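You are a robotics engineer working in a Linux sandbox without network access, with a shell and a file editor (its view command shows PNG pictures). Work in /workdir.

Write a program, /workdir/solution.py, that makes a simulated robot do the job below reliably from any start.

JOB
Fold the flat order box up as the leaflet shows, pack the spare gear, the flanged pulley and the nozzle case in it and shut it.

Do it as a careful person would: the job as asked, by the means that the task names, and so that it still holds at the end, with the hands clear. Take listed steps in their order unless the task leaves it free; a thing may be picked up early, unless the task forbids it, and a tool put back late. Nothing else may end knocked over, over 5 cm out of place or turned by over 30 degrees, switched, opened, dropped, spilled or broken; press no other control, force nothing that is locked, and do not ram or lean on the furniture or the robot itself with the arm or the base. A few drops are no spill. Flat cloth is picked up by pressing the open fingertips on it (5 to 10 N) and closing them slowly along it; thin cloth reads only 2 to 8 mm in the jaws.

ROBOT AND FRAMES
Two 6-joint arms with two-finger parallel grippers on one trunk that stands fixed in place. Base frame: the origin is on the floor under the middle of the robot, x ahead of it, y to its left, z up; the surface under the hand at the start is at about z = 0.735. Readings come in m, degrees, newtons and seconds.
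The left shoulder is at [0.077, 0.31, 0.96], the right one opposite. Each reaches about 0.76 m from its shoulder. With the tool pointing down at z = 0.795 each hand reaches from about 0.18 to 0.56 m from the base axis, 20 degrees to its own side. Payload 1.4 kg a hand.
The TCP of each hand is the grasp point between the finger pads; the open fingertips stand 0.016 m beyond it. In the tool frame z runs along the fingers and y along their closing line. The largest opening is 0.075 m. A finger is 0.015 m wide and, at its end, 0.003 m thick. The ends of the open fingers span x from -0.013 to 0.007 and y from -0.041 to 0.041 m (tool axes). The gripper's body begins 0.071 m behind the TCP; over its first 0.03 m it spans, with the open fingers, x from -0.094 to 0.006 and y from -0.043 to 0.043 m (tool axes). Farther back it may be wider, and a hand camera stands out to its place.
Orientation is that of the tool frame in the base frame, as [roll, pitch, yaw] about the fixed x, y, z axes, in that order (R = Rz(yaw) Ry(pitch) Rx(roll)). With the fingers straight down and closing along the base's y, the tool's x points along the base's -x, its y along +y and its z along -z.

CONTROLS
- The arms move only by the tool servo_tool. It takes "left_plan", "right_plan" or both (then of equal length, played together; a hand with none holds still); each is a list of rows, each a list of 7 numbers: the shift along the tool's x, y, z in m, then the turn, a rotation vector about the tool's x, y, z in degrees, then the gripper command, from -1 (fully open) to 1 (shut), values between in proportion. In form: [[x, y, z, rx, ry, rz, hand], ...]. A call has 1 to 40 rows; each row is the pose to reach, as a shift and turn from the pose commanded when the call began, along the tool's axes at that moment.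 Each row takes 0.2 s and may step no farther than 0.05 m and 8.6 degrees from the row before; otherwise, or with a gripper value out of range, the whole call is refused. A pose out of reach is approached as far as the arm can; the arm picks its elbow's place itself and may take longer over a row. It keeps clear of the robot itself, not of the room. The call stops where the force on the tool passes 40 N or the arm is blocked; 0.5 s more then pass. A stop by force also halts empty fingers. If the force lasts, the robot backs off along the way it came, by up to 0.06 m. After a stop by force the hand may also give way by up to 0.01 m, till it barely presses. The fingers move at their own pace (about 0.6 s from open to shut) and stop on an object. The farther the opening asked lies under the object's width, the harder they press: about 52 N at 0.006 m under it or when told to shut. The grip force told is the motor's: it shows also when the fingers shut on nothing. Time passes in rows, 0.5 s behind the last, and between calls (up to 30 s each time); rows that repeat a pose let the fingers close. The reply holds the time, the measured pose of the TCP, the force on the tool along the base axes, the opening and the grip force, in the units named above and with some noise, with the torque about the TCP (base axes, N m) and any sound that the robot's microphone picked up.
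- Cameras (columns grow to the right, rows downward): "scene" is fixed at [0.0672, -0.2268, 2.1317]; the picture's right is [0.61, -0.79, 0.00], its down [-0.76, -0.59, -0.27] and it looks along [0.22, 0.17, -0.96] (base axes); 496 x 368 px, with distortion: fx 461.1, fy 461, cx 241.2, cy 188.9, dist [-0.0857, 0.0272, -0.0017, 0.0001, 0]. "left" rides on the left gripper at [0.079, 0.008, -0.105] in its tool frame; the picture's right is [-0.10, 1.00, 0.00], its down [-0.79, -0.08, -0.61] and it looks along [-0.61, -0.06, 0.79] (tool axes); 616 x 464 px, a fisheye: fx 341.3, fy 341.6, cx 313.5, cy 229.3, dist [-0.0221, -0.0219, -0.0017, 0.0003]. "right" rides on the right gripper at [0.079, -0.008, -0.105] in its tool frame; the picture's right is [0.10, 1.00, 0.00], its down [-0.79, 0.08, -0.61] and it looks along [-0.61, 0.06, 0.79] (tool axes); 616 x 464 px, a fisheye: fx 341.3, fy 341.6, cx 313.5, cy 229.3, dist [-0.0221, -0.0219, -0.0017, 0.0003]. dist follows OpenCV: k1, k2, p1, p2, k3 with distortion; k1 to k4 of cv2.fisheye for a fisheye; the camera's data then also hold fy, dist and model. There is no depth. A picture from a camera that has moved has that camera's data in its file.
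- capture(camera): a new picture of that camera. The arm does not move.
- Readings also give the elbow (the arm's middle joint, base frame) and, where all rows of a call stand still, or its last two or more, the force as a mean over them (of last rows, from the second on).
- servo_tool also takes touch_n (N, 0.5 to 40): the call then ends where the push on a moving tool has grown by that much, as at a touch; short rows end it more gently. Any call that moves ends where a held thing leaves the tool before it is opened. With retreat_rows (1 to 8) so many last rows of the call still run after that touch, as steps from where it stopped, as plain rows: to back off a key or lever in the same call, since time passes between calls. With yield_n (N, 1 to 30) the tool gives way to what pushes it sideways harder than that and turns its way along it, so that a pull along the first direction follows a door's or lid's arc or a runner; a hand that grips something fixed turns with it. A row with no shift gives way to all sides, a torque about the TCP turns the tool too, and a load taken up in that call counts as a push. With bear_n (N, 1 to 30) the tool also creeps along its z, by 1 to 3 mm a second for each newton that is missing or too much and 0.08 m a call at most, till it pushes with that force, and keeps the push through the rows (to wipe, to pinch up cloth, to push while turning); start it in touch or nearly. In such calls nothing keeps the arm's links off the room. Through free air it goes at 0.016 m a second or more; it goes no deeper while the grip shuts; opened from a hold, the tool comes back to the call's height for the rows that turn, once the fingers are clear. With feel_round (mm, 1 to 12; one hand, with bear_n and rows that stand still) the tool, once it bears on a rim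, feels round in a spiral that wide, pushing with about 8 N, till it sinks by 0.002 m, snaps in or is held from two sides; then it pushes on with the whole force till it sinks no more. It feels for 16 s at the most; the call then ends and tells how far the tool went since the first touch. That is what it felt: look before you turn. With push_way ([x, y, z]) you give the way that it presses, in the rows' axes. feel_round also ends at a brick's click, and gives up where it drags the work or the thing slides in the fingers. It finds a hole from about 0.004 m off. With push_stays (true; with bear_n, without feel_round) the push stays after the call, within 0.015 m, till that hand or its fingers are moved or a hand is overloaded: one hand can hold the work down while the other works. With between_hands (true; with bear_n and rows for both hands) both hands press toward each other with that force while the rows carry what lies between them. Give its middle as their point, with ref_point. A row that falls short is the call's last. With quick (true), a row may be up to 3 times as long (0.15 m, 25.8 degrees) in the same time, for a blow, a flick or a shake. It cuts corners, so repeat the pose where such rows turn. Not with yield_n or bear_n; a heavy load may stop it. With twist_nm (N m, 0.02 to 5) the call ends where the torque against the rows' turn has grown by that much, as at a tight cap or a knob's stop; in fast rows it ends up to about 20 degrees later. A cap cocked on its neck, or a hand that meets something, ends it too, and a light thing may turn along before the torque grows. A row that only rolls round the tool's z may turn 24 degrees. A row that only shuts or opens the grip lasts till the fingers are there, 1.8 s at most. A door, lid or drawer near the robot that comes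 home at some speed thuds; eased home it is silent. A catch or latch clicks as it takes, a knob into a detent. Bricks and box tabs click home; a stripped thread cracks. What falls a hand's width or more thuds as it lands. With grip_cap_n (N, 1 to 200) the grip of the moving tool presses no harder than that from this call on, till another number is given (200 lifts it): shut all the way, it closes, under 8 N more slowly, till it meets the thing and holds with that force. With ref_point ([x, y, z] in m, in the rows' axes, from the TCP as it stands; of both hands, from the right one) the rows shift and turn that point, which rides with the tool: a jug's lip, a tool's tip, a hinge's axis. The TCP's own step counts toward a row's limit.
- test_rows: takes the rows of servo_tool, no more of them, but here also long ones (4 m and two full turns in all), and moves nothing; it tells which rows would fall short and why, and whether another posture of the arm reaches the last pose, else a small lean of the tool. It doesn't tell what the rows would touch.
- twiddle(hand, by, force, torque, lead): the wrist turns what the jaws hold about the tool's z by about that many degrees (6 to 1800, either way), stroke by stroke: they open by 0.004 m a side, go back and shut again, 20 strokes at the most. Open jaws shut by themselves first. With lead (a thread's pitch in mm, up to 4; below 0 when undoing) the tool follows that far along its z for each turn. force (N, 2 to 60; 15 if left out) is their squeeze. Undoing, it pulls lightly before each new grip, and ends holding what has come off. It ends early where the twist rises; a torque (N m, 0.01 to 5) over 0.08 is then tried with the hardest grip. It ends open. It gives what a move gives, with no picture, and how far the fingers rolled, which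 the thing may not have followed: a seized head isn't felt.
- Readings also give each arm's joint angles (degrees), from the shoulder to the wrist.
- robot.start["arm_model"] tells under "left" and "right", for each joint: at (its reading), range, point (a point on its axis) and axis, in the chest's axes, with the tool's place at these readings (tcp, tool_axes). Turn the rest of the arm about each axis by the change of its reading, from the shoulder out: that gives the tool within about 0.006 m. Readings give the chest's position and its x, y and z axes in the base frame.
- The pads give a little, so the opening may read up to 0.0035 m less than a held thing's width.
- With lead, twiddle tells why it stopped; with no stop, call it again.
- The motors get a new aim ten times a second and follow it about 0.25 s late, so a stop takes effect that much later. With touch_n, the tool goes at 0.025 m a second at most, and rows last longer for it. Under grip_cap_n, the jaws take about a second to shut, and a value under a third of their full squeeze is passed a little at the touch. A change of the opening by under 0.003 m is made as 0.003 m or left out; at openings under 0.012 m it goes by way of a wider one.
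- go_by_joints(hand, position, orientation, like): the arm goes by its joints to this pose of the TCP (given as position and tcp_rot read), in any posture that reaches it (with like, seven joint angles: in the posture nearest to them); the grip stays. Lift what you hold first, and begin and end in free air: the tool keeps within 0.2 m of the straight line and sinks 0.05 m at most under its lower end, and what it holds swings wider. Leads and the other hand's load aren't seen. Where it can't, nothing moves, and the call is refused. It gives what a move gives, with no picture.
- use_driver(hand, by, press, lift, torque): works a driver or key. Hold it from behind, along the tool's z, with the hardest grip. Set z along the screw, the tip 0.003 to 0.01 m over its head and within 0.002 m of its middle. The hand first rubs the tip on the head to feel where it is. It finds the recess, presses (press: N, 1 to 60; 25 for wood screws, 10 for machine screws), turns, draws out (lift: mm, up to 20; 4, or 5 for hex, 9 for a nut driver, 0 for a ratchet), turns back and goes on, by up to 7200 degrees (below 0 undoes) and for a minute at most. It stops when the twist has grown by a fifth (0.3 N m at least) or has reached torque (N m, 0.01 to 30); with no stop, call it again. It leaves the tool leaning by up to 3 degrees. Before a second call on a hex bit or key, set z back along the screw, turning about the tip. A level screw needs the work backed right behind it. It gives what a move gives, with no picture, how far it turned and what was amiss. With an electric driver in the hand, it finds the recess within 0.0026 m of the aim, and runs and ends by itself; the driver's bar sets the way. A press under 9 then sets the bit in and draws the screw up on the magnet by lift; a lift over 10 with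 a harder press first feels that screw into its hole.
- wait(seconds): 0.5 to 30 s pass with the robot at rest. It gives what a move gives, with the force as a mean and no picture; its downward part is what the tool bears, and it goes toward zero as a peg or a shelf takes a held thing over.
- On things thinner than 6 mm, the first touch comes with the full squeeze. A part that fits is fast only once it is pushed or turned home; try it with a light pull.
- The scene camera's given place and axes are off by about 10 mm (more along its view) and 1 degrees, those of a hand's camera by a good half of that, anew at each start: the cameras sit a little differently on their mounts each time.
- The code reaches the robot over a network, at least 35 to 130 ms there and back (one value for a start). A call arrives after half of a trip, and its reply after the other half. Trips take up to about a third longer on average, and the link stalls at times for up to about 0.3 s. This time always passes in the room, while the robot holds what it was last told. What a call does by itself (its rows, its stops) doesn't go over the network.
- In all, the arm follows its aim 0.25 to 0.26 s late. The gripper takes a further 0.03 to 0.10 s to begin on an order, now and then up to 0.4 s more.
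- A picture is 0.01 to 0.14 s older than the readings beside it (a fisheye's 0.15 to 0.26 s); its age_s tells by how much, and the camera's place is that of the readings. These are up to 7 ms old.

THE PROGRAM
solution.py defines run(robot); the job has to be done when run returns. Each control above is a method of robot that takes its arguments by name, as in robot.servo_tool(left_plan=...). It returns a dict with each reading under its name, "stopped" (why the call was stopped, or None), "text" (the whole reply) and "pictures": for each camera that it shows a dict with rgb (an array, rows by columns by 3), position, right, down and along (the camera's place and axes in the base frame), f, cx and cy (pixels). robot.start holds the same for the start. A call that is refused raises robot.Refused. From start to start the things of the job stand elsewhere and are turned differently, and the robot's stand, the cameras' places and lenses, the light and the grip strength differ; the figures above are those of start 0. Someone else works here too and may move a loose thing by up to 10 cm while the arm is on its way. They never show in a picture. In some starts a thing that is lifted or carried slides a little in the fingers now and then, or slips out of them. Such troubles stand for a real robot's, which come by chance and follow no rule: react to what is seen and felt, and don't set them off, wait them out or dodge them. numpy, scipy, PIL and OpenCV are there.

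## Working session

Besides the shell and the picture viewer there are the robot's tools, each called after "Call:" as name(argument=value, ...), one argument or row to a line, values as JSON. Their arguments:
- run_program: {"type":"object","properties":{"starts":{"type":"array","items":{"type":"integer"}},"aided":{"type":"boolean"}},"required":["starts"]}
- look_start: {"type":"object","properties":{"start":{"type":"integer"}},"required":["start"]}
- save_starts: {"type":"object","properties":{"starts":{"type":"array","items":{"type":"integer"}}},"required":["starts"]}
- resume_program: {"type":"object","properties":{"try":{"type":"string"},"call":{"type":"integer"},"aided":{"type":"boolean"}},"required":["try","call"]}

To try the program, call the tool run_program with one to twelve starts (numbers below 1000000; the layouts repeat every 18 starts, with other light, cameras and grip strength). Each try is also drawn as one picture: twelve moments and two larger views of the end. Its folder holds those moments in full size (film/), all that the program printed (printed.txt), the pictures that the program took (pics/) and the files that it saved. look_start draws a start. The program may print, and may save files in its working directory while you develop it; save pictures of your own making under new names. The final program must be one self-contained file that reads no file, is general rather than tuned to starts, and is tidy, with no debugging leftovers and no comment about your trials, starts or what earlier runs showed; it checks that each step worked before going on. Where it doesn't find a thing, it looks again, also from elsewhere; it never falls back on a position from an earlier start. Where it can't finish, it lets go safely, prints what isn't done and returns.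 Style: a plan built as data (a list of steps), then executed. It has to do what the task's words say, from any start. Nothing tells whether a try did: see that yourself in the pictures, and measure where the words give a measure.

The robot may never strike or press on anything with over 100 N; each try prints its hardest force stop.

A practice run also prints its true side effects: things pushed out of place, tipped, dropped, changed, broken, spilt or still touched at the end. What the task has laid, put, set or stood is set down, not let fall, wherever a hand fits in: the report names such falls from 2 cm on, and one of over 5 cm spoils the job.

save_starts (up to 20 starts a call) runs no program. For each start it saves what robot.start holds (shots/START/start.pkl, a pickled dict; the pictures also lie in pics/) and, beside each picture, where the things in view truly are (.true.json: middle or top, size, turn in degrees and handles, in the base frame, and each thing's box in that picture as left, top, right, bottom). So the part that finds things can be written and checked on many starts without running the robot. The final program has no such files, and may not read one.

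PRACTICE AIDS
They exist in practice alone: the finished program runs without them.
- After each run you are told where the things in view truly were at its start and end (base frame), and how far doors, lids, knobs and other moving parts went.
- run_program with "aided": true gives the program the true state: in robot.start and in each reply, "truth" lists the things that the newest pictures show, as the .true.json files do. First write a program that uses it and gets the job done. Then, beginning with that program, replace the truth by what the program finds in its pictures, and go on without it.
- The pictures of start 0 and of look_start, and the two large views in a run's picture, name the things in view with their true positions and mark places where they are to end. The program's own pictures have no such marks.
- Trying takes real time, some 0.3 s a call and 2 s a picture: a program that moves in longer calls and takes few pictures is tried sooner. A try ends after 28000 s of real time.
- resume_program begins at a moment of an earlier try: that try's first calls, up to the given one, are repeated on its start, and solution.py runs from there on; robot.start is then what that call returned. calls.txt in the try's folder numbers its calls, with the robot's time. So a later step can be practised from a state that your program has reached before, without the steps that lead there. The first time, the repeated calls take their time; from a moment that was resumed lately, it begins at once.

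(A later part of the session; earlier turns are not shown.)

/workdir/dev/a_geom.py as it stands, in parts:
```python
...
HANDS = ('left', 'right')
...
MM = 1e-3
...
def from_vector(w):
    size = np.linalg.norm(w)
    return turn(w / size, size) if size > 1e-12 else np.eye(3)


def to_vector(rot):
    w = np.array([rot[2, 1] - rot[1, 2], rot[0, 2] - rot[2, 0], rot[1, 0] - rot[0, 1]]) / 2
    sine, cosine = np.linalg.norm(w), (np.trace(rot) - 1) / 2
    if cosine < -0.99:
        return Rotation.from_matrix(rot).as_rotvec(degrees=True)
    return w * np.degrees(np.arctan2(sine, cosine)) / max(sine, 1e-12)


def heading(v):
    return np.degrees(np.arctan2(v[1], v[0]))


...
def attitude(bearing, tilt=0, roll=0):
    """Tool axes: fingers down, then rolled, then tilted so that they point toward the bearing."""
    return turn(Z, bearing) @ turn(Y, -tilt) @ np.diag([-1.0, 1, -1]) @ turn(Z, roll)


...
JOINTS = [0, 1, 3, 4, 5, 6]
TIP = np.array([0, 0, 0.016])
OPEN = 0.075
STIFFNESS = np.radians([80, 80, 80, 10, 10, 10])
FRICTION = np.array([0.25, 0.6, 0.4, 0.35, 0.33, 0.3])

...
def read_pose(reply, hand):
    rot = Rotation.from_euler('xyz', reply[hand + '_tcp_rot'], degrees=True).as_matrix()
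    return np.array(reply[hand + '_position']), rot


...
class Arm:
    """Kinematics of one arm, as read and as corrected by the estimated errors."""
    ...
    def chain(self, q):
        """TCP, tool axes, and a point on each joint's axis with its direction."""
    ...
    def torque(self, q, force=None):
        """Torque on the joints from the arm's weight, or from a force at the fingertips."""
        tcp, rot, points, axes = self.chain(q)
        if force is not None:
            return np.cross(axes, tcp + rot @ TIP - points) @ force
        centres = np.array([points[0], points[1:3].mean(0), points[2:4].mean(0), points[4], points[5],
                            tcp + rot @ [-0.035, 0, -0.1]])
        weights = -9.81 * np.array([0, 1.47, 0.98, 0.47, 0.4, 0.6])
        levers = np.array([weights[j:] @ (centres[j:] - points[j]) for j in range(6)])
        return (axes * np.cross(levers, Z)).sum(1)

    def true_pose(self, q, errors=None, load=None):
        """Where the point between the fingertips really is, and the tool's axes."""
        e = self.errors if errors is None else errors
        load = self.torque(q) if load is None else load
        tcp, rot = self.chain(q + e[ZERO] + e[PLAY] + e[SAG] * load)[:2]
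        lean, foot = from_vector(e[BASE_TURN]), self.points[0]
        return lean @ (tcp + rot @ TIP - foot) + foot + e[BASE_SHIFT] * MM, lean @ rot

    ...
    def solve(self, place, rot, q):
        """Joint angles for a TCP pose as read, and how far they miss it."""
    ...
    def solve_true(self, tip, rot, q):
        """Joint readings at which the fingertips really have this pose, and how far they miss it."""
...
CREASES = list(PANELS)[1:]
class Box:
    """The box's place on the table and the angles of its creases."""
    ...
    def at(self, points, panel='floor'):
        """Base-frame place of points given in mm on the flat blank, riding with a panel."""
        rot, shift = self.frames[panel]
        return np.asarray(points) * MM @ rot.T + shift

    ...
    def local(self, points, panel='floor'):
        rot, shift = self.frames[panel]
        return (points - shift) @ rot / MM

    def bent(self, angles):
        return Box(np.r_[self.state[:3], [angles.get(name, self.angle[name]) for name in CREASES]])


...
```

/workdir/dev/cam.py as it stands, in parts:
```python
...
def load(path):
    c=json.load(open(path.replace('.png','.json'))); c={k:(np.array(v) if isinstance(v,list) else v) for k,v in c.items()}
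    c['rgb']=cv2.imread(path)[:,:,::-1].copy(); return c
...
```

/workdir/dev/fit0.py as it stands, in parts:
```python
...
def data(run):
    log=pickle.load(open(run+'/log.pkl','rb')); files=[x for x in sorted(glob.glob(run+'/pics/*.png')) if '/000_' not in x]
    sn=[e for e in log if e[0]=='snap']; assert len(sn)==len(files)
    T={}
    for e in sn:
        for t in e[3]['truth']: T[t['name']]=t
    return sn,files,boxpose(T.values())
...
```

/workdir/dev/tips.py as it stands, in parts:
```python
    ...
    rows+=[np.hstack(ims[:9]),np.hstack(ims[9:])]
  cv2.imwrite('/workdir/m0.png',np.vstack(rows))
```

```bash
cd /workdir; sed -i 's/0\.0385/0.0395/g' dev/cal3.py; (cd dev; python3 cal3.py | grep " 2 \[" | cut -c1-170); cat > dev/b_ctrl.py <<'E'


# ---------------------------------------------------------------- moving

class Trouble(Exception):
    """A step could not be done."""


class Way:
    """A pose to pass through. What is left out stays as it was.

    tip is the point between the fingertips, force what they are to exert, pace the longest step of a row.
    """

    def __init__(self, tip=None, rot=None, width=None, force=None, pace=0.02, spin=6.0, rows=1):
        self.tip, self.rot, self.width, self.force = tip, rot, width, force
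        self.pace, self.spin, self.rows = pace, spin, rows


class Hand:
    """One arm with its aim, the command that brings it there, and its last readings."""

    def __init__(self, start, name):
        self.name, self.arm = name, Arm(start, name)
        self.q = self.arm.home
        self.sense(start)
        self.width, self.force = OPEN, np.zeros(3)
        self.rest(start)

    def sense(self, reply):
        self.q = self.arm.solve(*read_pose(reply, self.name), np.array(reply[self.name + '_joint angles'])[JOINTS])[0]
        self.gap = reply[self.name + '_gripper_width']

    def rest(self, reply):
        """Take the measured pose as the commanded one."""
        self.command, self.sent = read_pose(reply, self.name), self.q
        self.aim, self.drift, self.trim, self.force = self.q, np.zeros(6), np.zeros(6), np.zeros(3)
        self.tip, self.rot = self.arm.true_pose(self.q)

    def pose(self):
        return self.arm.true_pose(self.q)

    def push(self):
        """The force that the fingertips exert, as the joints' lag tells it."""
        jac = np.array([self.arm.torque(self.q, axis) for axis in np.eye(3)]).T
        weight = 1 / (FRICTION * STIFFNESS)
        return np.linalg.lstsq(jac * weight[:, None], (self.sent - self.q) * STIFFNESS * weight, rcond=None)[0]

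    def trace(self, ways):
        """Rows of (joint aim, opening, force) along straight lines through the ways."""
        rows, q = [], self.aim
        for way in ways:
            start = self.tip, self.rot, self.width, self.force
            tip, rot, width, force = (old if new is None else np.array(new, float) for old, new in
                                      zip(start, (way.tip, way.rot, way.width, way.force)))
            spin = to_vector(rot @ start[1].T)
            count = int(np.ceil(max(way.rows, np.linalg.norm(tip - start[0]) / way.pace,
                                    np.linalg.norm(spin) / way.spin, np.linalg.norm(force - start[3]) / 3)))
            for part in np.arange(1, count + 1) / count:
                point = start[0] + (tip - start[0]) * part
                q, miss = self.arm.solve_true(point, from_vector(spin * part) @ start[1], q)
                if miss > 0.002 or np.any(q < self.arm.low) or np.any(q > self.arm.high):
                    raise Trouble('the %s hand cannot reach %s %s' % (self.name, point.round(3), q.round()))
                rows.append((q, start[2] + (width - start[2]) * part, start[3] + (force - start[3]) * part))
            self.tip, self.rot, self.width, self.force = tip, rot, width, force
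        return rows

    def commands(self, rows):
        """Joint commands for rows, leading the aim by what friction and the wanted force take."""
        out = []
        for q, width, force in rows:
            step = q - self.aim
            self.drift = np.clip(self.drift + step / 0.15, -1, 1)
            self.trim = self.trim * np.exp(-np.abs(step).max() / 15)
            self.aim = q
            out.append((q + self.drift * FRICTION + self.trim + self.arm.torque(q, force) / STIFFNESS, width))
        return out

    def correct(self):
        """Lead the joints that have come to rest beside their aim a little farther."""
        miss = self.aim - self.q
        way = np.where(np.abs(miss) > 0.08, np.sign(miss), self.drift)
        self.trim = self.trim + np.where(way * self.drift > 0.5, 0.8 * miss, 0.3 * miss)
        self.drift = way


class Rig:
    """Both arms."""

    def __init__(self, robot):
        self.robot = robot
        self.hands = {name: Hand(robot.start, name) for name in HANDS}
        self.left, self.right = self.hands['left'], self.hands['right']
        self.reply = robot.start

    def take(self, reply):
        self.reply = reply
        for hand in self.hands.values():
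            hand.sense(reply)

    def send(self, plans, **options):
        """Play joint commands, {hand: [(joints, opening)]}, in as few calls as the limits allow."""
        length = max(map(len, plans.values()))
        plans = {hand: [(hand.sent, plan[0][1])] + plan + plan[-1:] * (length - len(plan))
                 for hand, plan in plans.items()}
        rows = {hand: [] for hand in plans}
        for k in range(length):
            parts = 1
            for hand, plan in plans.items():
                a, b = hand.arm.chain(plan[k][0]), hand.arm.chain(plan[k + 1][0])
                parts = max(parts, np.linalg.norm(a[0] - b[0]) / 0.045, np.linalg.norm(to_vector(a[1].T @ b[1])) / 8)
            parts = int(np.ceil(parts))
            for hand, plan in plans.items():
                rows[hand] += [(plan[k][0] + (plan[k + 1][0] - plan[k][0]) * part / parts, plan[k + 1][1])
                               for part in range(1, parts + 1)]
        for first in range(0, max(map(len, rows.values())), 40):
            call = {}
            for hand in rows:
                place, axes = hand.command
                call[hand.name + '_plan'] = plan = []
                for hand.sent, width in rows[hand][first:first + 40]:
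                    hand.command = tcp, rot = hand.arm.chain(hand.sent)[:2]
                    grip = np.clip(1 - 2 * width / OPEN, -1, 1)
                    plan.append(np.r_[axes.T @ (tcp - place), to_vector(axes.T @ rot), grip].tolist())
            self.take(self.robot.servo_tool(**call, **options))
            if self.reply['stopped'] or 'short' in self.reply['text']:
                for hand in rows:
                    hand.rest(self.reply)
                raise Trouble('a move was stopped: %s' % (self.reply['stopped'] or self.reply['text'][-400:]))

    def move(self, hand, *ways, settle=0, **options):
        self.send({hand: hand.commands(hand.trace(ways))}, **options)
        self.settle(hand, settle)

    def both(self, left, right, **options):
        self.send({hand: hand.commands(hand.trace(ways)) for hand, ways in ((self.left, left), (self.right, right))},
                  **options)

    def settle(self, hand, times, within=0.001):
        for _ in range(times):
            if np.linalg.norm(hand.pose()[0] - hand.tip) < within:
                break
            hand.correct()
            self.send({hand: hand.commands([(hand.aim, hand.width, hand.force)])})
E
cat > dev/c_dev.py <<'E'


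import pickle
np.set_printoptions(precision=1,suppress=True,linewidth=200)
NAMES={'right side':'right side','left side':'left side','front':'front wall','top':'wall top','inner':'inner wall','back':'back wall','lid':'lid','flap':'lid flap','right wing':'right lid wing','left wing':'left lid wing'}
def truth_box(T,old=None):
    n=lambda k:'flat order box '+NAMES.get(k,k)
    ang=[T[n(k)]['now'] if n(k) in T else 0 for k in CREASES]; b=T['flat order box']
    return Box(np.r_[np.array(b['centre'][:2])*1e3,b['yaw'],ang])
class Dev(Rig):
    def __init__(s,robot,cal=None):
        s.T={}; s.f=open('log.txt','w'); s.log=[]; s.tag=''
        Rig.__init__(s,robot); s.note(robot.start)
        if cal:
            for h in HANDS: s.hands[h].arm.errors=np.array(cal[h]); s.hands[h].rest(robot.start)
    def note(s,r):
        t=r.get('truth')
        if t:
            if isinstance(t,dict): t=t.get('things',t)
            s.seen=[x['name'] for x in t]
            for x in t: s.T[x['name']]=x
    def take(s,r): Rig.take(s,r); s.note(r)
    @property
    def box(s): return truth_box(s.T)
    def say(s,*a): print(*a,file=s.f,flush=True)
    def angles(s):
        ab=lambda n:''.join(w[0] for w in n[15:].split()); b=s.T.get('flat order box',{})
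        return ' '.join('%s=%.0f'%(ab(n),t['now']) for n,t in s.T.items() if 'now' in t and n in s.seen and abs(t['now'])>0.9)+' box %s %s t%s'%(np.array(b.get('centre'))*1e3,b.get('yaw'),b.get('tilt'))
    def send(s,plans,**kw):
        try: Rig.send(s,plans,**kw)
        finally:
            b=s.box
            for h in plans:
                t,R=h.pose(); s.say('%5.1f %s %s'%(s.reply['time'],s.tag,h.name[0]),b.local(t),'e',b.rot.T@(h.tip-t)*1e3,'F',b.rot.T@h.push(),'w%.1f'%(h.gap*1e3),'|',s.angles())
                s.log.append((s.tag,h.name,h.aim,h.sent,h.q,h.force))
            odd=[l for l in s.reply['text'].split('\n') if not l.startswith(('left_','right_','chest','time','left joints','right joints','stops so far'))]
            if odd: s.say('   !!',odd)
    def snap(s,c):
        r=s.robot.capture(camera=c); s.note(r); s.say('snap',c,s.angles()); s.log.append(('snap',c,{h:s.hands[h].q for h in HANDS},r.get('truth'))); return r['pictures'][c]
    def wait(s,t=1): s.take(s.robot.wait(seconds=t)); s.say('wait',s.angles())
    def done(s): pickle.dump(s.log,open('log.pkl','wb'))
def bearing(hand,p): return heading(p-hand.arm.points[0])
def run(robot):
    G=Dev(robot,CAL)
    try: prog(G,G.left,G.right)
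    except Trouble as e: G.say('TROUBLE',e); print('TROUBLE',e); G.snap('scene')
    G.done()
E
python3 - <<'E'
import pickle,numpy as np
c=pickle.load(open('/workdir/dev/cal_3.pkl','rb'))
open('/workdir/dev/cal_3.py','w').write('CAL=%r\n'%{h:np.round(v,3).tolist() for h,v in c.items()})
E
cat dev/mk.sh; cat > dev/p4.py <<'E'
def prog(G,L,R):
    b=G.box; G.tag='R'
    rot=attitude(b.yaw-180,10,90); s=np.sign(rot[:,1]@b.way(X)); w=0.07
    off=lambda rot,w: -s*rot[:,1]*w/2
    G.move(R,Way(b.at([150,40,60])+off(rot,w),rot,w),settle=3)
    G.tag='L'; p=b.at([-25,-55,3]); rl=attitude(bearing(L,p),35)
    G.move(L,Way([0.42,0.1,0.92],rl),Way(p+Z*0.04,rl,0.06),Way(p+Z*0.008,pace=0.008),settle=3)
    G.move(L,Way(p,pace=0.003),Way(force=[0,0,-5]))
    G.move(L,Way(force=[0,0,-15]))
    G.snap('left')
    G.tag='R'; b=G.box
    G.move(R,Way(b.at([146,40,8])+off(rot,w),pace=0.01),settle=3)
    G.move(R,Way(b.at([146,40,0])+off(rot,w),pace=0.003),Way(force=[0,0,-1]))
    G.snap('right')
    G.move(R,Way(b.at([139.4,40,0])+off(rot,w),pace=0.003))
    for F in (2,4): G.move(R,Way(force=b.way([-F,0,-1])))
    for a in (0,5,10,15,20,30,45,60,75,90):
        bb=b.bent({'right side':a}); G.tag='up%d'%a
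        G.move(R,Way(bb.at([139.4,40,0],'right side')+off(rot,w)-Z*min(a/30,1)*0.0,force=bb.way([-4,0,1.5],'right side'),pace=0.003))
    G.snap('right'); G.tag='rel'
    G.move(R,Way(force=[0,0,0])); G.move(R,Way(b.at([150,40,50])+off(rot,w),pace=0.01))
    for k in range(3): G.wait(2)
    G.snap('right'); G.snap('scene')
E
cat > dev/m.sh <<'E'
cd /workdir/dev; cat a_geom.py b_ctrl.py c_dev.py cal_3.py "$@" > ../solution.py
E
cat > dev/l.sh <<'E'
cd /workdir/runs; d=$(ls -d ${1:-*}* | tail -1); echo $d; cat $d/log.txt
E
sh dev/m.sh p4.py
```

```text
12 left 2 [1.02 0.99 0.55 0.17 0.2  0.19] zero [ 0.44 -0.34  0.35 -3.42  1.65  1.06] lens [ 0.08  3.41 -4.63] [-0.23  0.07 -0.21] [-2.82  0.26  1.06  0.01] [0.49 1.12 0.5
12 right 2 [0.76 1.3  0.67 0.29 0.25 0.19] zero [ 0.48 -1.03  0.78 -3.19  1.38 -1.19] lens [ 6.92 -1.07  3.18] [ 0.55  0.64 -0.29] [-1.19  0.19  0.12  0.11] [0.59 0.62 0.
3 left 2 [1.28 1.   0.88 0.26 0.33 0.19] zero [-0.62 -0.7   1.64 -1.68 -0.84 -1.36] lens [ 2.31 -0.08 -1.85] [-0.08 -0.43  0.46] [-0.79  0.38  0.13 -0.47] [0.63 1.   0.36
3 right 2 [1.1  1.47 1.33 0.54 0.36 0.22] zero [ 0.42 -0.49  0.49  1.19  1.76 -4.26] lens [-4.86  0.98  3.52] [-0.8   0.36  0.49] [-0.3   0.05  0.62  0.18] [0.33 0.75 0.4
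7 left 2 [0.91 0.88 0.57 0.11 0.14 0.17] zero [-0.57 -0.76  0.75  0.29 -1.1   1.52] lens [ 1.32  5.32 -1.97] [-0.06 -0.08 -0.12] [-0.73  0.9  -0.01 -0.29] [0.48 1.88 0.55
7 right 2 [1.1  1.32 1.2  0.54 0.35 0.25] zero [-0.18 -0.45  0.27 -0.17 -1.78  1.11] lens [1.96 3.88 6.35] [-0.66 -0.11  0.28] [-0.11 -0.02  0.2  -0.08] [0.41 0.38 0.28 0
#!/bin/bash
# usage: dev/mk.sh file...   concatenates into solution.py
cat "$@" > /workdir/solution.py
```

Call:
run_program(
  starts=[3],
  aided=true,
)

```text
start 3: the program ran to its end; ended at 21 s after 12 calls; force stops 0; side effects: order box is still touched; order box front is still touched; picture: runs/013_start3/film.png
truly, at the start (base frame, m): flat order box middle [0.489, -0.182, 0.736], turned 177.0 degrees; spare gear middle [0.403, 0.12, 0.754], turned -78.0 degrees; flat order box inside top [0.489, -0.184, 0.738], turned 177.0 degrees; flanged pulley middle [0.484, 0.138, 0.754], turned -78.0 degrees; nozzle case middle [0.565, 0.156, 0.754], turned -74.0 degrees; flat order box right side middle [0.373, -0.176, 0.736], turned to 0.0 degrees (shut 90.0, open 0.0); flat order box right front ear middle [0.379, -0.074, 0.736], turned to -0.0 degrees (shut 90.0, open 0.0); flat order box right back ear middle [0.368, -0.276, 0.736], turned to 0.0 degrees (shut 90.0, open 0.0); flat order box front wall middle [0.494, -0.082, 0.736], turned to -0.0 degrees (shut 90.0, open 0.0); flat order box wall top middle [0.496, -0.054, 0.736], turned to -0.0 degrees (shut 90.0, open 0.0); flat order box inner wall middle [0.497, -0.028, 0.736], turned to 0.0 degrees (shut 90.0, open 0.0); flat order box back wall middle [0.483, -0.283, 0.736], turned to -0.0 degrees (shut 90.0, open 0.0); flat order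 box right lid wing middle [0.373, -0.376, 0.736], turned to 0.0 degrees (shut 90.0, open 0.0); flat order box lid middle [0.478, -0.378, 0.736], turned to 0.0 degrees (shut 90.0, open 0.0); flat order box left side middle [0.604, -0.189, 0.736], turned to 0.0 degrees (shut 90.0, open 0.0); flat order box left front ear middle [0.61, -0.087, 0.736], turned to -0.0 degrees (shut 90.0, open 0.0)
truly, at the end (base frame, m): flat order box middle [0.489, -0.183, 0.736], turned 177.0 degrees; spare gear middle [0.403, 0.12, 0.754], turned -78.0 degrees; flat order box inside top [0.489, -0.185, 0.738], turned 177.0 degrees; flanged pulley middle [0.484, 0.138, 0.754], turned -78.0 degrees; nozzle case middle [0.565, 0.156, 0.754], turned -74.0 degrees; flat order box front wall middle [0.495, -0.082, 0.736], turned to 0.0 degrees (shut 90.0, open 0.0); flat order box wall top middle [0.496, -0.055, 0.736], turned to 0.0 degrees (shut 90.0, open 0.0); flat order box right side middle [0.374, -0.176, 0.736], turned to 0.0 degrees (shut 90.0, open 0.0); flat order box inner wall middle [0.498, -0.028, 0.736], turned to 0.0 degrees (shut 90.0, open 0.0); flat order box right back ear middle [0.368, -0.276, 0.737], turned to 0.0 degrees (shut 90.0, open 0.0); flat order box left front ear middle [0.61, -0.087, 0.736], turned to 0.0 degrees (shut 90.0, open 0.0); flat order box left side middle [0.605, -0.189, 0.736], turned to 0.0 degrees (shut 90.0, open 0.0); flat order box right front ear middle [0.38, -0.074, 0.736], turned to 0.0 degrees (shut 90.0, open 0.0); flat order box back wall middle [0.484, -0.284, 0.736], turned to -0.0 degrees (shut 90.0, open 0.0); flat order box right lid wing middle [0.373, -0.376, 0.736], turned to -0.0 degrees (shut 90.0, open 0.0); flat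 order box left back ear middle [0.599, -0.289, 0.737], turned to 0.0 degrees (shut 90.0, open 0.0)
truly, parts that move: flat order box right side turns from 90 (shut) to 0 (open) degrees: 0 at the start, 0 to 0 on the way, 0 at the end; flat order box right front ear turns from 90 (shut) to 0 (open) degrees: -0 at the start, -0 to -0 on the way, 0 at the end; flat order box right back ear turns from 90 (shut) to 0 (open) degrees: 0 at the start, 0 to 0 on the way, 0 at the end; flat order box front wall turns from 90 (shut) to 0 (open) degrees: -0 at the start, -0 to -0 on the way, 0 at the end; flat order box wall top turns from 90 (shut) to 0 (open) degrees: -0 at the start, -0 to -0 on the way, 0 at the end; flat order box inner wall turns from 90 (shut) to 0 (open) degrees: 0 at the start, 0 to 0 on the way, 0 at the end; flat order box back wall turns from 90 (shut) to 0 (open) degrees: -0 at the start, -0 to -0 on the way, -0 at the end; flat order box right lid wing turns from 90 (shut) to 0 (open) degrees: 0 at the start, 0 to 0 on the way, -0 at the end
TROUBLE a move was stopped: stopped in row 4 (left hand): the arm was blocked (hand on something outside); the commanded pose is now the measured one
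```

```bash
sh /workdir/dev/l.sh
```

```text
013_start3
  4.0 R r [118.1  41.   64.1] e [-2.6 -1.   2. ] F [-0.9 -0.2 -2.3] w71.9 |  box [ 489. -182.  736.] 177.0 t0
  4.7 R r [115.   38.6  65.7] e [0.6 1.4 0.4] F [0.2 1.  2.4] w71.9 |  box [ 489. -182.  736.] 177.0 t0
  5.5 R r [115.8  42.1  66.7] e [-0.3 -2.1 -0.6] F [0.5 0.5 1.3] w71.9 |  box [ 489. -182.  736.] 177.0 t0
  6.2 R r [115.9  39.3  65.9] e [-0.4  0.7  0.1] F [ 0.1 -0.4 -0. ] w71.9 |  box [ 489. -182.  736.] 177.0 t0
 15.6 L l [-23.4 -53.9  11.4] e [-1.6 -1.1 -0.4] F [-0.9  0.8 -2. ] w59.1 |  box [ 489. -182.  736.] 177.0 t0
 16.4 L l [-26.  -54.6   9.6] e [ 1.  -0.4  1.4] F [-0.1  0.2 -0.3] w59.1 |  box [ 489. -182.  736.] 177.0 t0
 17.1 L l [-22.1 -55.3   8.5] e [-2.9  0.3  2.5] F [ 0.4 -0.6  1. ] w59.1 |  box [ 489. -182.  736.] 177.0 t0
 17.9 L l [-28.4 -54.8  15.2] e [ 3.4 -0.2 -4.2] F [-0.4 -0.1  0.4] w59.1 |  box [ 489. -182.  736.] 177.0 t0
 19.4 L l [-27.  -56.1   5.7] e [ 2.   1.1 -2.7] F [-0.6  0.2 -6.2] w59.1 |  box [ 489. -182.  736.] 177.0 t0
 21.3 L l [-28.1 -54.8   7.7] e [0. 0. 0.] F [0. 0. 0.] w59.1 |  box [ 489. -183.  736.] 177.0 t0
   !! ['stopped in row 4 (left hand): the arm was blocked (hand on something outside); the commanded pose is now the measured one']
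TROUBLE a move was stopped: stopped in row 4 (left hand): the arm was blocked (hand on something outside); the commanded pose is now the measured one
snap scene  box [ 489. -183.  736.] 177.0 t0
```

```bash
cd /workdir; cat > dev/env.py <<'E'
import pickle,glob
for f in ('a_geom.py','b_ctrl.py','c_dev.py','cal_3.py'): exec(open('/workdir/dev/'+f).read())
def start(s): return pickle.load(open('/workdir/shots/%d/start.pkl'%s,'rb'))
def rlog(n): return pickle.load(open(glob.glob('/workdir/runs/%03d_*'%n)[0]+'/log.pkl','rb'))
E
cd dev; python3 - <<'E'
from env import *
st=start(3); a=Arm(st,'left')
np.set_printoptions(precision=2)
for e in rlog(13):
    if e[0]!='snap': print(e[1][0],'aim-q',e[2]-e[4],'sent-q',e[3]-e[4])
q=e0=[e for e in rlog(13) if e[1]=='left'][-2][2]; print(q)
for F in (5,7.5,10,12.5,15):
    d=a.torque(q,np.array([0,0,-F]))/STIFFNESS; p,R=a.chain(q)[:2]; p2,R2=a.chain(q+d)[:2]
    print(F,d,(p2-p)*1e3,np.linalg.norm(p2-p),np.linalg.norm(to_vector(R2@R.T)))
E
cat ../runs/013*/calls.txt | cut -c1-150 | tail -4
```

```text
r aim-q [ 0.18 -0.22 -0.16 -0.13  0.14  0.34] sent-q [-0.07  0.38  0.24 -0.48  0.47  0.64]
r aim-q [-0.21 -0.18  0.09  0.2   0.06 -0.28] sent-q [ 0.09 -0.84 -0.35 -0.26  0.5   0.3 ]
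r aim-q [ 0.17  0.39 -0.26  0.07 -0.34 -0.02] sent-q [-0.09 -0.42  0.12  0.38  0.15 -0.13]
r aim-q [-0.2  -0.14  0.24 -0.26 -0.11  0.08] sent-q [ 0.09  0.37 -0.26  0.11 -0.38 -0.05]
l aim-q [-0.22  0.19 -0.26  0.04 -0.14  0.12] sent-q [ 0.03  0.79  0.14 -0.31  0.19  0.42]
l aim-q [ 0.09 -0.29  0.17  0.31  0.12 -0.36] sent-q [-0.22  0.47 -0.31 -0.01 -0.26  0.03]
l aim-q [-0.17 -0.04 -0.25 -0.22 -0.06  0.06] sent-q [ 0.04 -0.58  0.12  0.25  0.26 -0.25]
l aim-q [ 0.19  0.02  0.73 -0.28 -0.    0.05] sent-q [-0.15 -0.55  0.23 -0.57  0.27 -0.22]
l aim-q [ 0.18  0.47 -0.49  0.4  -0.05  0.12] sent-q [-0.14  3.27  0.77  3.3   0.27 -0.15]
l aim-q [0. 0. 0. 0. 0. 0.] sent-q [0. 0. 0. 0. 0. 0.]
[43.22 72.71 45.56 26.59 89.74  1.38]
5 [ 0.    2.18  1.27  3.19  0.04 -0.02] [-20.16  19.14 -34.56] 0.04434911243004631 6.644161505647436
7.5 [ 0.    3.26  1.91  4.79  0.06 -0.03] [-30.87  29.31 -50.61] 0.06612918461906003 9.96624811331688
10 [ 0.    4.35  2.55  6.39  0.09 -0.04] [-41.96  39.83 -65.81] 0.08762502744896981 13.288338426923188
12.5 [ 0.    5.44  3.18  7.98  0.11 -0.06] [-53.4   50.67 -80.15] 0.10882107133488103 16.61043229791486
15 [ 0.    6.53  3.82  9.58  0.13 -0.07] [-65.14  61.8  -93.6 ] 0.1297020549453873 19.932529577073037
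9 17.9 s servo_tool
10 19.4 s servo_tool
11 21.3 s servo_tool
12 21.3 s capture
```

```bash
cd /workdir; python3 - <<'E'
s=open('dev/a_geom.py').read()
s=s.replace("FRICTION = np.array([0.25, 0.6, 0.4, 0.35, 0.33, 0.3])","FRICTION = np.array([0.15, 0.55, 0.3, 0.33, 0.3, 0.25])")
open('dev/a_geom.py','w').write(s)
s=open('dev/b_ctrl.py').read()
a=s.index("        miss = self.aim - self.q\n"); b=s.index("class Rig:")
s=s[:a]+"""        miss = self.aim - self.q
        way = np.where(np.abs(miss) > [0.08, 0.1, 0.1, 0.15, 0.15, 0.3], np.sign(miss), 0)
        onward = way * self.drift > 0
        self.trim = self.trim + np.where(onward, 0.8, 0.2) * miss * np.abs(way)
        self.drift = np.where(onward | (way == 0), self.drift, 0.5 * way)


"""+s[b:]
open('dev/b_ctrl.py','w').write(s)
E
cat > dev/p4.py <<'E'
def prog(G,L,R):
    b=G.box; G.tag='R'
    rot=attitude(b.yaw-180,10,90); s=np.sign(rot[:,1]@b.way(X)); w=0.07
    off=lambda rot,w: -s*rot[:,1]*w/2
    G.move(R,Way(b.at([150,40,60])+off(rot,w),rot,w),settle=3)
    G.tag='L'; p=b.at([-25,-55,7]); rl=attitude(bearing(L,p),33)
    G.move(L,Way([0.42,0.1,0.92],rl),Way(p+Z*0.04,rl,0.06),Way(p+Z*0.008,pace=0.008),settle=3)
    G.move(L,Way(p,pace=0.003),Way(force=[0,0,-5]))
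    G.move(L,Way(force=[0,0,-9]))
    G.tag='R'; b=G.box
    G.move(R,Way(b.at([146,40,8])+off(rot,w),pace=0.01),settle=3)
    G.move(R,Way(b.at([146,40,0])+off(rot,w),pace=0.003),Way(force=[0,0,-1]))
    G.snap('right')
    G.move(R,Way(b.at([139.4,40,0])+off(rot,w),pace=0.003))
    for F in (2,4): G.both([Way(force=b.way([F/2,0,-9]))],[Way(force=b.way([-F,0,-1]))])
    for a in (0,5,10,15,20,30,45,60,75,90):
        bb=b.bent({'right side':a}); G.tag='up%d'%a
        G.move(R,Way(bb.at([139.4,40,0],'right side')+off(rot,w),force=bb.way([-4,0,1.5],'right side'),pace=0.003))
    G.snap('right'); G.tag='rel'
    G.move(R,Way(force=[0,0,0])); G.move(R,Way(b.at([150,40,50])+off(rot,w),pace=0.01))
    for k in range(3): G.wait(2)
    G.snap('right'); G.snap('scene')
E
sh dev/m.sh p4.py
```

```text
(no output)
```

Call:
run_program(
  starts=[3],
  aided=true,
)

```text
start 3: the program ran to its end; ended at 50 s after 36 calls; force stops 0; side effects: order box is still touched; order box front is still touched; picture: runs/014_start3/film.png
truly, at the start (base frame, m): flat order box middle [0.489, -0.182, 0.736], turned 177.0 degrees; spare gear middle [0.403, 0.12, 0.754], turned -78.0 degrees; flat order box inside top [0.489, -0.184, 0.738], turned 177.0 degrees; flanged pulley middle [0.484, 0.138, 0.754], turned -78.0 degrees; nozzle case middle [0.565, 0.156, 0.754], turned -74.0 degrees; flat order box right side middle [0.373, -0.176, 0.736], turned to 0.0 degrees (shut 90.0, open 0.0); flat order box right front ear middle [0.379, -0.074, 0.736], turned to -0.0 degrees (shut 90.0, open 0.0); flat order box right back ear middle [0.368, -0.276, 0.736], turned to 0.0 degrees (shut 90.0, open 0.0); flat order box front wall middle [0.494, -0.082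, 0.736], turned to -0.0 degrees (shut 90.0, open 0.0); flat order box wall top middle [0.496, -0.054, 0.736], turned to -0.0 degrees (shut 90.0, open 0.0); flat order box inner wall middle [0.497, -0.028, 0.736], turned to 0.0 degrees (shut 90.0, open 0.0); flat order box back wall middle [0.483, -0.283, 0.736], turned to -0.0 degrees (shut 90.0, open 0.0); flat order box right lid wing middle [0.373, -0.376, 0.736], turned to 0.0 degrees (shut 90.0, open 0.0); flat order box lid middle [0.478, -0.378, 0.736], turned to 0.0 degrees (shut 90.0, open 0.0); flat order box left side middle [0.604, -0.189, 0.736], turned to 0.0 degrees (shut 90.0, open 0.0); flat order box left front ear middle [0.61, -0.087, 0.736], turned to -0.0 degrees (shut 90.0, open 0.0)
truly, at the end (base frame, m): flat order box middle [0.49, -0.183, 0.736], turned 177.0 degrees; spare gear middle [0.403, 0.12, 0.754], turned -78.0 degrees; flat order box inside top [0.49, -0.184, 0.738], turned 177.0 degrees; flanged pulley middle [0.484, 0.138, 0.754], turned -78.0 degrees; nozzle case middle [0.565, 0.156, 0.754], turned -74.0 degrees; flat order box front wall middle [0.495, -0.082, 0.736], turned to 0.0 degrees (shut 90.0, open 0.0); flat order box wall top middle [0.496, -0.055, 0.736], turned to 0.0 degrees (shut 90.0, open 0.0); flat order box right side middle [0.374, -0.177, 0.737], turned to 0.9 degrees (shut 90.0, open 0.0); flat order box right back ear middle [0.369, -0.277, 0.737], turned to 0.0 degrees (shut 90.0, open 0.0); flat order box inner wall middle [0.497, -0.028, 0.737], turned to -0.0 degrees (shut 90.0, open 0.0); flat order box left front ear middle [0.61, -0.086, 0.737], turned to 0.0 degrees (shut 90.0, open 0.0); flat order box left side middle [0.605, -0.189, 0.736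], turned to 0.0 degrees (shut 90.0, open 0.0); flat order box right front ear middle [0.379, -0.075, 0.737], turned to 0.0 degrees (shut 90.0, open 0.0); flat order box back wall middle [0.485, -0.283, 0.736], turned to 0.0 degrees (shut 90.0, open 0.0); flat order box right lid wing middle [0.375, -0.377, 0.737], turned to -0.0 degrees (shut 90.0, open 0.0); flat order box left back ear middle [0.6, -0.289, 0.737], turned to 0.0 degrees (shut 90.0, open 0.0)
truly, parts that move: flat order box right side turns from 90 (shut) to 0 (open) degrees: 0 at the start, 0 to 4.3 on the way, 0.9 at the end; flat order box right front ear turns from 90 (shut) to 0 (open) degrees: -0 at the start, -0 to -0 on the way, 0 at the end; flat order box right back ear turns from 90 (shut) to 0 (open) degrees: 0 at the start, 0 to 0 on the way, 0 at the end; flat order box front wall turns from 90 (shut) to 0 (open) degrees: -0 at the start, -0 to -0 on the way, 0 at the end; flat order box wall top turns from 90 (shut) to 0 (open) degrees: -0 at the start, -0 to -0 on the way, 0 at the end; flat order box inner wall turns from 90 (shut) to 0 (open) degrees: 0 at the start, 0 to 0 on the way, -0 at the end; flat order box back wall turns from 90 (shut) to 0 (open) degrees: -0 at the start, -0 to -0 on the way, 0 at the end; flat order box right lid wing turns from 90 (shut) to 0 (open) degrees: 0 at the start, 0 to 0 on the way, -0 at the end
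```

```bash
sh /workdir/dev/l.sh
```

```text
014_start3
  4.0 R r [116.6  40.   65.5] e [-1.   0.   0.5] F [-0.6 -0.  -1.3] w71.9 |  box [ 489. -182.  736.] 177.0 t0
  4.7 R r [116.7  40.2  65.5] e [-1.1 -0.2  0.5] F [-0.6  0.1 -0.9] w71.9 |  box [ 489. -182.  736.] 177.0 t0
  5.5 R r [116.2  41.   64.6] e [-0.7 -1.   1.5] F [-0.5  0.  -1.1] w71.9 |  box [ 489. -182.  736.] 177.0 t0
  6.2 R r [115.4  41.3  64.9] e [ 0.1 -1.3  1.1] F [-0.3 -0.1 -0.7] w71.9 |  box [ 489. -182.  736.] 177.0 t0
 15.6 L l [-24.5 -54.6  17.3] e [-0.5 -0.4 -2.3] F [-0.4  0.3 -1. ] w59.1 |  box [ 489. -182.  736.] 177.0 t0
 16.4 L l [-23.8 -55.   13.7] e [-1.2  0.   1.3] F [-0.2  0.1 -0.7] w59.1 |  box [ 489. -182.  736.] 177.0 t0
 17.1 L l [-23.7 -54.9  13.8] e [-1.3 -0.1  1.2] F [-0.2  0.1 -0.7] w59.1 |  box [ 489. -182.  736.] 177.0 t0
 17.9 L l [-23.7 -54.9  13.8] e [-1.3 -0.1  1.2] F [-0.2  0.1 -0.7] w59.1 |  box [ 489. -182.  736.] 177.0 t0
 19.4 L l [-23.1 -55.    5.9] e [-1.9 -0.   1.1] F [ 0.3 -0.4 -4.5] w58.7 |  box [ 489. -182.  736.] 177.0 t0
 20.4 L l [-22.  -55.4   3.6] e [-3.   0.4  3.4] F [ -0.6   0.4 -10.1] w58.7 |  box [ 489. -182.  736.] 177.0 t0
 22.1 R r [111.7  41.3  13.9] e [-0.2 -1.3  0.2] F [-0.8 -0.5 -2.2] w71.9 |  box [ 489. -182.  736.] 177.0 t0
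 22.9 R r [112.1  40.2  13.6] e [-0.5 -0.2  0.5] F [-0.4 -0.3 -0.6] w71.9 |  box [ 489. -182.  736.] 177.0 t0
 24.2 R r [112.2  40.8   7.3] e [-0.7 -0.8 -1.3] F [-1.8 -1.5 -6.6] w71.9 |  box [ 489. -182.  736.] 177.0 t0
snap right  box [ 489. -182.  736.] 177.0 t0
 25.5 R r [111.8  40.6   6.8] e [-6.9 -0.6 -0.7] F [-1.4 -0.7 -3.5] w71.9 |  box [ 489. -182.  736.] 177.0 t0
 26.3 R l [-20.7 -54.9   3.4] e [-4.3 -0.1  3.6] F [ -0.3   0.9 -11.4] w58.7 |  box [ 489. -182.  736.] 177.0 t0
 26.3 R r [107.4  40.6   7.5] e [-2.5 -0.6 -1.5] F [-2.9 -0.6 -3.3] w72.3 |  box [ 489. -182.  736.] 177.0 t0
 27.0 R l [-20.3 -54.4   3.8] e [-4.7 -0.6  3.2] F [ 1.4  0.1 -9.8] w59.1 |  box [ 489. -182.  736.] 177.0 t0
 27.0 R r [101.9  40.5   8.8] e [ 3.  -0.5 -2.7] F [-4.3 -0.7 -3.4] w72.3 |  box [ 489. -182.  736.] 177.0 t0
 27.8 up0 r [101.6  40.1   9.1] e [ 3.3 -0.1 -3. ] F [-4.6 -0.8 -2.1] w72.3 |  box [ 489. -182.  736.] 177.0 t0
 28.7 up5 r [101.3  40.   11.2] e [ 3.5 -0.  -1. ] F [-3.3  0.5  2.3] w72.3 | rs=1 box [ 489. -182.  736.] 177.0 t0
 29.8 up10 r [101.8  39.8  13.9] e [ 3.7 -0.7  0.5] F [-2.8  0.7  3.8] w72.3 | rs=4 box [ 490. -183.  736.] 177.0 t0
 30.7 up15 r [68.3 35.  33.6] e [ 36.5   4.1 -15.1] F [0.7 1.1 2.6] w71.9 |  box [ 490. -183.  736.] 177.0 t0
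 31.7 up20 r [67.  35.6 37.3] e [ 36.6   3.5 -14.7] F [0.8 1.1 2.3] w71.9 |  box [ 490. -183.  736.] 177.0 t0
 32.8 up30 r [66.6 36.5 42.5] e [ 33.8   2.5 -12.2] F [1.1 1.2 2.8] w71.9 |  box [ 490. -183.  736.] 177.0 t0
 34.4 up45 r [65.7 38.5 49. ] e [27.4  0.5 -8.6] F [0.9 1.  2.5] w71.9 |  box [ 490. -183.  736.] 177.0 t0
 35.9 up60 r [65.1 40.  51.8] e [18.2 -1.  -3.5] F [0.4 0.6 1.2] w71.9 |  box [ 490. -183.  736.] 177.0 t0
 37.5 up75 r [63.4 41.8 50.5] e [ 8.5 -2.7  2.9] F [0.8 0.7 2.1] w71.9 |  box [ 490. -183.  736.] 177.0 t0
 39.0 up90 r [61.5 42.9 47.3] e [-2.  -3.8  8.2] F [0.9 0.8 2.6] w71.9 |  box [ 490. -183.  736.] 177.0 t0
snap right  box [ 490. -183.  736.] 177.0 t0
 40.0 rel r [62.2 39.3 50.3] e [-2.6 -0.3  5.1] F [0.5 0.5 1.7] w71.9 |  box [ 490. -183.  736.] 177.0 t0
 41.8 rel r [116.6  38.6  56.1] e [-0.1  0.5 -0. ] F [-0.8 -0.3 -2.2] w71.9 |  box [ 490. -183.  736.] 177.0 t0
wait  box [ 490. -183.  736.] 177.0 t0
wait  box [ 490. -183.  736.] 177.0 t0
wait  box [ 490. -183.  736.] 177.0 t0
snap right  box [ 490. -183.  736.] 177.0 t0
snap scene  box [ 490. -183.  736.] 177.0 t0
```

```bash
cd /workdir; python3 - <<'E'
s=open('dev/a_geom.py').read()
s=s.replace('''from a force at the fingertips."""''','''from a force and a moment at the fingertips."""''')
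s=s.replace("return np.cross(axes, tcp + rot @ TIP - points) @ force","return np.hstack([np.cross(axes, tcp + rot @ TIP - points), axes]) @ force")
open('dev/a_geom.py','w').write(s)
s=open('dev/b_ctrl.py').read()
s=s.replace("self.tip, self.rot, self.width, self.force = tip, rot, width, force\n        self.pace","self.tip, self.rot, self.width = tip, rot, width\n        self.force = None if force is None else np.r_[force, moment]\n        self.pace")
s=s.replace("force=None, pace=0.02","force=None, moment=(0, 0, 0), pace=0.02")
s=s.replace("self.width, self.force = OPEN, np.zeros(3)","self.width = OPEN").replace("np.zeros(6), np.zeros(6), np.zeros(3)","np.zeros(6), np.zeros(6), np.zeros(6)")
s=s.replace("for axis in np.eye(3)]).T","for axis in np.eye(6)[:3]]).T")
open('dev/b_ctrl.py','w').write(s)
E
cat > dev/p5.py <<'E'
def prog(G,L,R):
    b=G.box; G.tag='R'; y=10; a=19
    def pose(phi,w,F,xa=91.5-a):
        rot=attitude(b.yaw-180,-phi,90); e=rot[:,1]*np.sign(rot[:,1]@b.way(X))
        return dict(tip=b.at([xa,y,3])+e*w/2,rot=rot,force=[0,0,-F],moment=np.cross(-e*w/2,[0,0,-F]))
    for N,top in ((6,12),(10,25)):
        b=G.box; G.tag='down'
        k=pose(-3,0.074,0)
        G.move(R,Way(k['tip']+Z*0.05,k['rot'],0.074),Way(k['tip']+Z*0.008,pace=0.008),settle=2)
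        G.move(R,Way(**k,pace=0.003),Way(force=[0,0,-4]))
        G.move(R,Way(**pose(-3,0.074,14)))
        G.tag='shut'
        G.move(R,Way(width=0),Way(**pose(-3,0.067,14),rows=8),grip_cap_n=N)
        G.snap('right')
        for phi in [0,3,6,9,12,16,20,25]:
            if phi>top: break
            G.tag='phi%d'%phi; w=(a*np.cos(np.radians(phi))+np.sqrt(48**2-(a*np.sin(np.radians(phi)))**2))*MM
            G.move(R,Way(**pose(phi,w,14),spin=1.5))
            if R.gap<0.05: break
        G.snap('right'); G.tag='rel'
        G.move(R,Way(width=0.075,rows=3),Way(force=[0,0,0]),Way(R.tip+Z*0.005+b.way(X)*0.004))
        G.move(R,Way(R.tip+Z*0.06+b.way(X)*0.02)); G.wait(2); G.snap('right')
E
sh dev/m.sh p5.py
```

```text
(no output)
```

Call:
run_program(
  starts=[3],
  aided=true,
)

```text
start 3: the program ran to its end; ended at 55 s after 29 calls; force stops 0; side effects: none; picture: runs/015_start3/film.png
truly, at the start (base frame, m): flat order box middle [0.489, -0.182, 0.736], turned 177.0 degrees; spare gear middle [0.403, 0.12, 0.754], turned -78.0 degrees; flat order box inside top [0.489, -0.184, 0.738], turned 177.0 degrees; flanged pulley middle [0.484, 0.138, 0.754], turned -78.0 degrees; nozzle case middle [0.565, 0.156, 0.754], turned -74.0 degrees; flat order box right side middle [0.373, -0.176, 0.736], turned to 0.0 degrees (shut 90.0, open 0.0); flat order box right front ear middle [0.379, -0.074, 0.736], turned to -0.0 degrees (shut 90.0, open 0.0); flat order box right back ear middle [0.368, -0.276, 0.736], turned to 0.0 degrees (shut 90.0, open 0.0); flat order box front wall middle [0.494, -0.082, 0.736], turned to -0.0 degrees (shut 90.0, open 0.0); flat order box wall top middle [0.496, -0.054, 0.736], turned to -0.0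 degrees (shut 90.0, open 0.0); flat order box inner wall middle [0.497, -0.028, 0.736], turned to 0.0 degrees (shut 90.0, open 0.0); flat order box back wall middle [0.483, -0.283, 0.736], turned to -0.0 degrees (shut 90.0, open 0.0); flat order box right lid wing middle [0.373, -0.376, 0.736], turned to 0.0 degrees (shut 90.0, open 0.0); flat order box lid middle [0.478, -0.378, 0.736], turned to 0.0 degrees (shut 90.0, open 0.0); flat order box left side middle [0.604, -0.189, 0.736], turned to 0.0 degrees (shut 90.0, open 0.0); flat order box left front ear middle [0.61, -0.087, 0.736], turned to -0.0 degrees (shut 90.0, open 0.0)
truly, at the end (base frame, m): flat order box middle [0.469, -0.181, 0.737], turned 178.0 degrees; spare gear middle [0.403, 0.12, 0.754], turned -78.0 degrees; flat order box inside top [0.469, -0.183, 0.738], turned 178.0 degrees; flanged pulley middle [0.484, 0.138, 0.754], turned -78.0 degrees; nozzle case middle [0.565, 0.156, 0.754], turned -74.0 degrees; flat order box right side middle [0.353, -0.177, 0.737], turned to 0.3 degrees (shut 90.0, open 0.0); flat order box right back ear middle [0.349, -0.277, 0.737], turned to 0.1 degrees (shut 90.0, open 0.0); flat order box right front ear middle [0.357, -0.074, 0.737], turned to 0.0 degrees (shut 90.0, open 0.0); flat order box back wall middle [0.465, -0.282, 0.737], turned to -0.0 degrees (shut 90.0, open 0.0); flat order box front wall middle [0.473, -0.081, 0.737], turned to 0.0 degrees (shut 90.0, open 0.0); flat order box wall top middle [0.474, -0.053, 0.737], turned to -0.0 degrees (shut 90.0, open 0.0); flat order box right lid wing middle [0.356, -0.376, 0.737], turned to 0.0 degrees (shut 90.0, open 0.0); flat order box inner wall middle [0.475, -0.026, 0.737], turned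 to -0.0 degrees (shut 90.0, open 0.0); flat order box lid middle [0.461, -0.377, 0.736], turned to 0.0 degrees (shut 90.0, open 0.0); flat order box left side middle [0.584, -0.186, 0.737], turned to 0.1 degrees (shut 90.0, open 0.0); flat order box left back ear middle [0.58, -0.286, 0.737], turned to 0.2 degrees (shut 90.0, open 0.0)
truly, parts that move: flat order box right side turns from 90 (shut) to 0 (open) degrees: 0 at the start, 0 to 12.6 on the way, 0.3 at the end; flat order box right front ear turns from 90 (shut) to 0 (open) degrees: -0 at the start, -0 to -0 on the way, 0 at the end; flat order box right back ear turns from 90 (shut) to 0 (open) degrees: 0 at the start, 0 to 0.1 on the way, 0.1 at the end; flat order box front wall turns from 90 (shut) to 0 (open) degrees: -0 at the start, -0 to -0 on the way, 0 at the end; flat order box wall top turns from 90 (shut) to 0 (open) degrees: -0 at the start, -0 to -0 on the way, -0 at the end; flat order box inner wall turns from 90 (shut) to 0 (open) degrees: 0 at the start, 0 to 0 on the way, -0 at the end; flat order box back wall turns from 90 (shut) to 0 (open) degrees: -0 at the start, -0 to 0.1 on the way, -0 at the end; flat order box right lid wing turns from 90 (shut) to 0 (open) degrees: 0 at the start, 0 to 0 on the way, 0 at the end
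```

```bash
sh /workdir/dev/l.sh
```

```text
015_start3
  5.2 down r [110.    9.9   9.1] e [-0.6  0.1 -0.1] F [-0.4  0.  -0.9] w74.9 |  box [ 489. -182.  736.] 177.0 t0
  6.7 down r [109.6  11.    2.1] e [-0.1 -1.  -1. ] F [-0.8 -0.9 -8.4] w74.9 |  box [ 489. -182.  736.] 177.0 t0
  8.1 down r [112.7  12.4  -0. ] e [-3.3 -2.4  1.1] F [  1.2  -0.4 -15.8] w74.6 |  box [ 489. -182.  736.] 177.0 t0
 15.2 shut r [110.3  11.6   0.1] e [-7.3 -1.8  1.2] F [  1.6   0.8 -11.6] w64.4 |  box [ 486. -182.  736.] 177.0 t0
snap right  box [ 486. -182.  736.] 177.0 t0
 16.5 phi0 r [109.6  12.5   2.4] e [-6.6 -2.6  0.6] F [  1.5   0.  -11.9] w64.4 | rs=5 box [ 486. -182.  736.] 177.0 t0
 17.6 phi3 r [109.2  12.4   3.8] e [-6.2 -2.6  0.9] F [  1.6   0.2 -11.4] w64.0 | rs=9 box [ 486. -182.  736.] 177.0 t0
 18.6 phi6 r [108.6  12.6   5.5] e [-5.8 -2.8  1. ] F [  1.5   0.2 -11.1] w63.7 | rs=12 box [ 486. -182.  736.] 177.0 t0
 20.1 phi9 r [100.   11.5   5.7] e [-0.6 -1.8  2.5] F [  1.7   0.1 -11.7] w47.2 |  box [ 483. -182.  736.] 177.0 t0
snap right  box [ 483. -182.  736.] 177.0 t0
 24.5 rel r [106.9   9.   12.6] e [-6.5  0.5  0.6] F [-0.2  0.1 -1.1] w74.9 |  box [ 480. -182.  736.] 177.0 t0
 25.9 rel r [123.    9.1  73.8] e [-2.6  0.5 -0.6] F [ 0.2 -0.1 -1.2] w74.9 |  box [ 480. -182.  736.] 177.0 t0
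wait  box [ 480. -182.  736.] 177.0 t0
snap right  box [ 480. -182.  736.] 177.0 t0
 30.9 down r [110.2   9.7   8.9] e [-0.8  0.3  0.2] F [-0.4 -0.5 -2.7] w74.9 |  box [ 480. -182.  736.] 177.0 t0
 32.5 down r [109.9  10.4   2.6] e [-0.5 -0.4 -1.5] F [-0.9 -1.2 -8.7] w74.9 |  box [ 480. -182.  736.] 177.0 t0
 33.8 down r [113.1  12.3   0.6] e [-3.7 -2.3  0.4] F [  1.1  -1.1 -17.6] w74.6 |  box [ 480. -182.  736.] 177.0 t0
 41.0 shut r [109.5  12.9   0.8] e [-7.6 -2.1  0.4] F [  1.2   0.2 -13.3] w64.7 | rs=1 box [ 476. -181.  736.] 177.0 t0
snap right rs=1 box [ 476. -181.  736.] 177.0 t0
 42.3 phi0 r [108.9  13.5   2.5] e [-6.9 -2.7  0.5] F [  1.6   0.2 -11.4] w64.4 | rs=5 box [ 476. -181.  736.] 177.0 t0
 43.5 phi3 r [108.1  14.1   4.3] e [-6.2 -3.3  0.4] F [  1.4  -0.  -11.3] w64.4 | rs=9 box [ 476. -181.  736.] 177.0 t0
 44.4 phi6 r [107.7  13.9   5.7] e [-6.  -3.1  0.8] F [  1.5   0.3 -10.3] w64.0 | rs=13 box [ 476. -181.  736.] 177.0 t0
 45.9 phi9 r [104.4  12.8   6.2] e [-3. -3.  2.] F [  1.6  -0.2 -12.3] w50.2 |  box [ 476. -182.  736.] 177.0 t0
 48.2 phi12 r [86.6 12.5  3.7] e [ 6.5 -3.8  6.2] F [  2.3  -0.2 -10.5] w13.9 |  box [ 468. -181.  736.] 178.0 t0
snap right  box [ 468. -181.  736.] 178.0 t0
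 51.3 rel r [105.    8.7  14.3] e [-6.9  0.   0.6] F [-0.3 -0.1 -1.4] w74.9 |  box [ 469. -181.  737.] 178.0 t0
 52.6 rel r [118.9   7.   75. ] e [-0.8  1.3 -0.1] F [ 0.4 -0.2 -1.5] w74.9 |  box [ 469. -181.  737.] 178.0 t0
wait  box [ 469. -181.  737.] 178.0 t0
snap right  box [ 469. -181.  737.] 178.0 t0
```

```bash
cd /workdir; cat > dev/crop.py <<'E'
import sys,cv2,glob,numpy as np
# crop.py run cols i:j x0 y0 x1 y1 scale   (upright coordinates)
a=sys.argv; run=glob.glob('/workdir/runs/%03d_*'%int(a[1]))[0]; cols=int(a[2])
f=[x for x in sorted(glob.glob(run+'/pics/*.png')) if '/000_' not in x]
if ':' in a[3]: i,j=a[3].split(':'); f=f[int(i or 0):int(j) if j else None]
else: f=[f[int(k)] for k in a[3].split(',')]
x0,y0,x1,y1=map(int,a[4:8]) if len(a)>4 else (0,0,616,464); s=float(a[8]) if len(a)>8 else 0.75; ims=[]
for n in f:
    im=cv2.imread(n)
    im=im[::-1,::-1] if 'scene' not in n else cv2.resize(im,(616,464))
    im=cv2.resize(im[y0:y1,x0:x1],None,fx=s,fy=s,interpolation=cv2.INTER_CUBIC if s>1 else cv2.INTER_AREA); im=np.clip(im*(135/im.mean())**0.7,0,255).astype(np.uint8)
    cv2.putText(im,n.split('/')[-1][:-4],(5,im.shape[0]-6),0,0.5,(0,255,255),1); ims.append(im)
while len(ims)%cols: ims.append(ims[0]*0)
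cv2.imwrite('/workdir/m0.png',np.vstack([np.hstack(ims[i:i+cols]) for i in range(0,len(ims),cols)]))
E
python3 dev/crop.py 15 2 0,1,3,4 160 180 460 360 2.2
```

```text
(no output)
```

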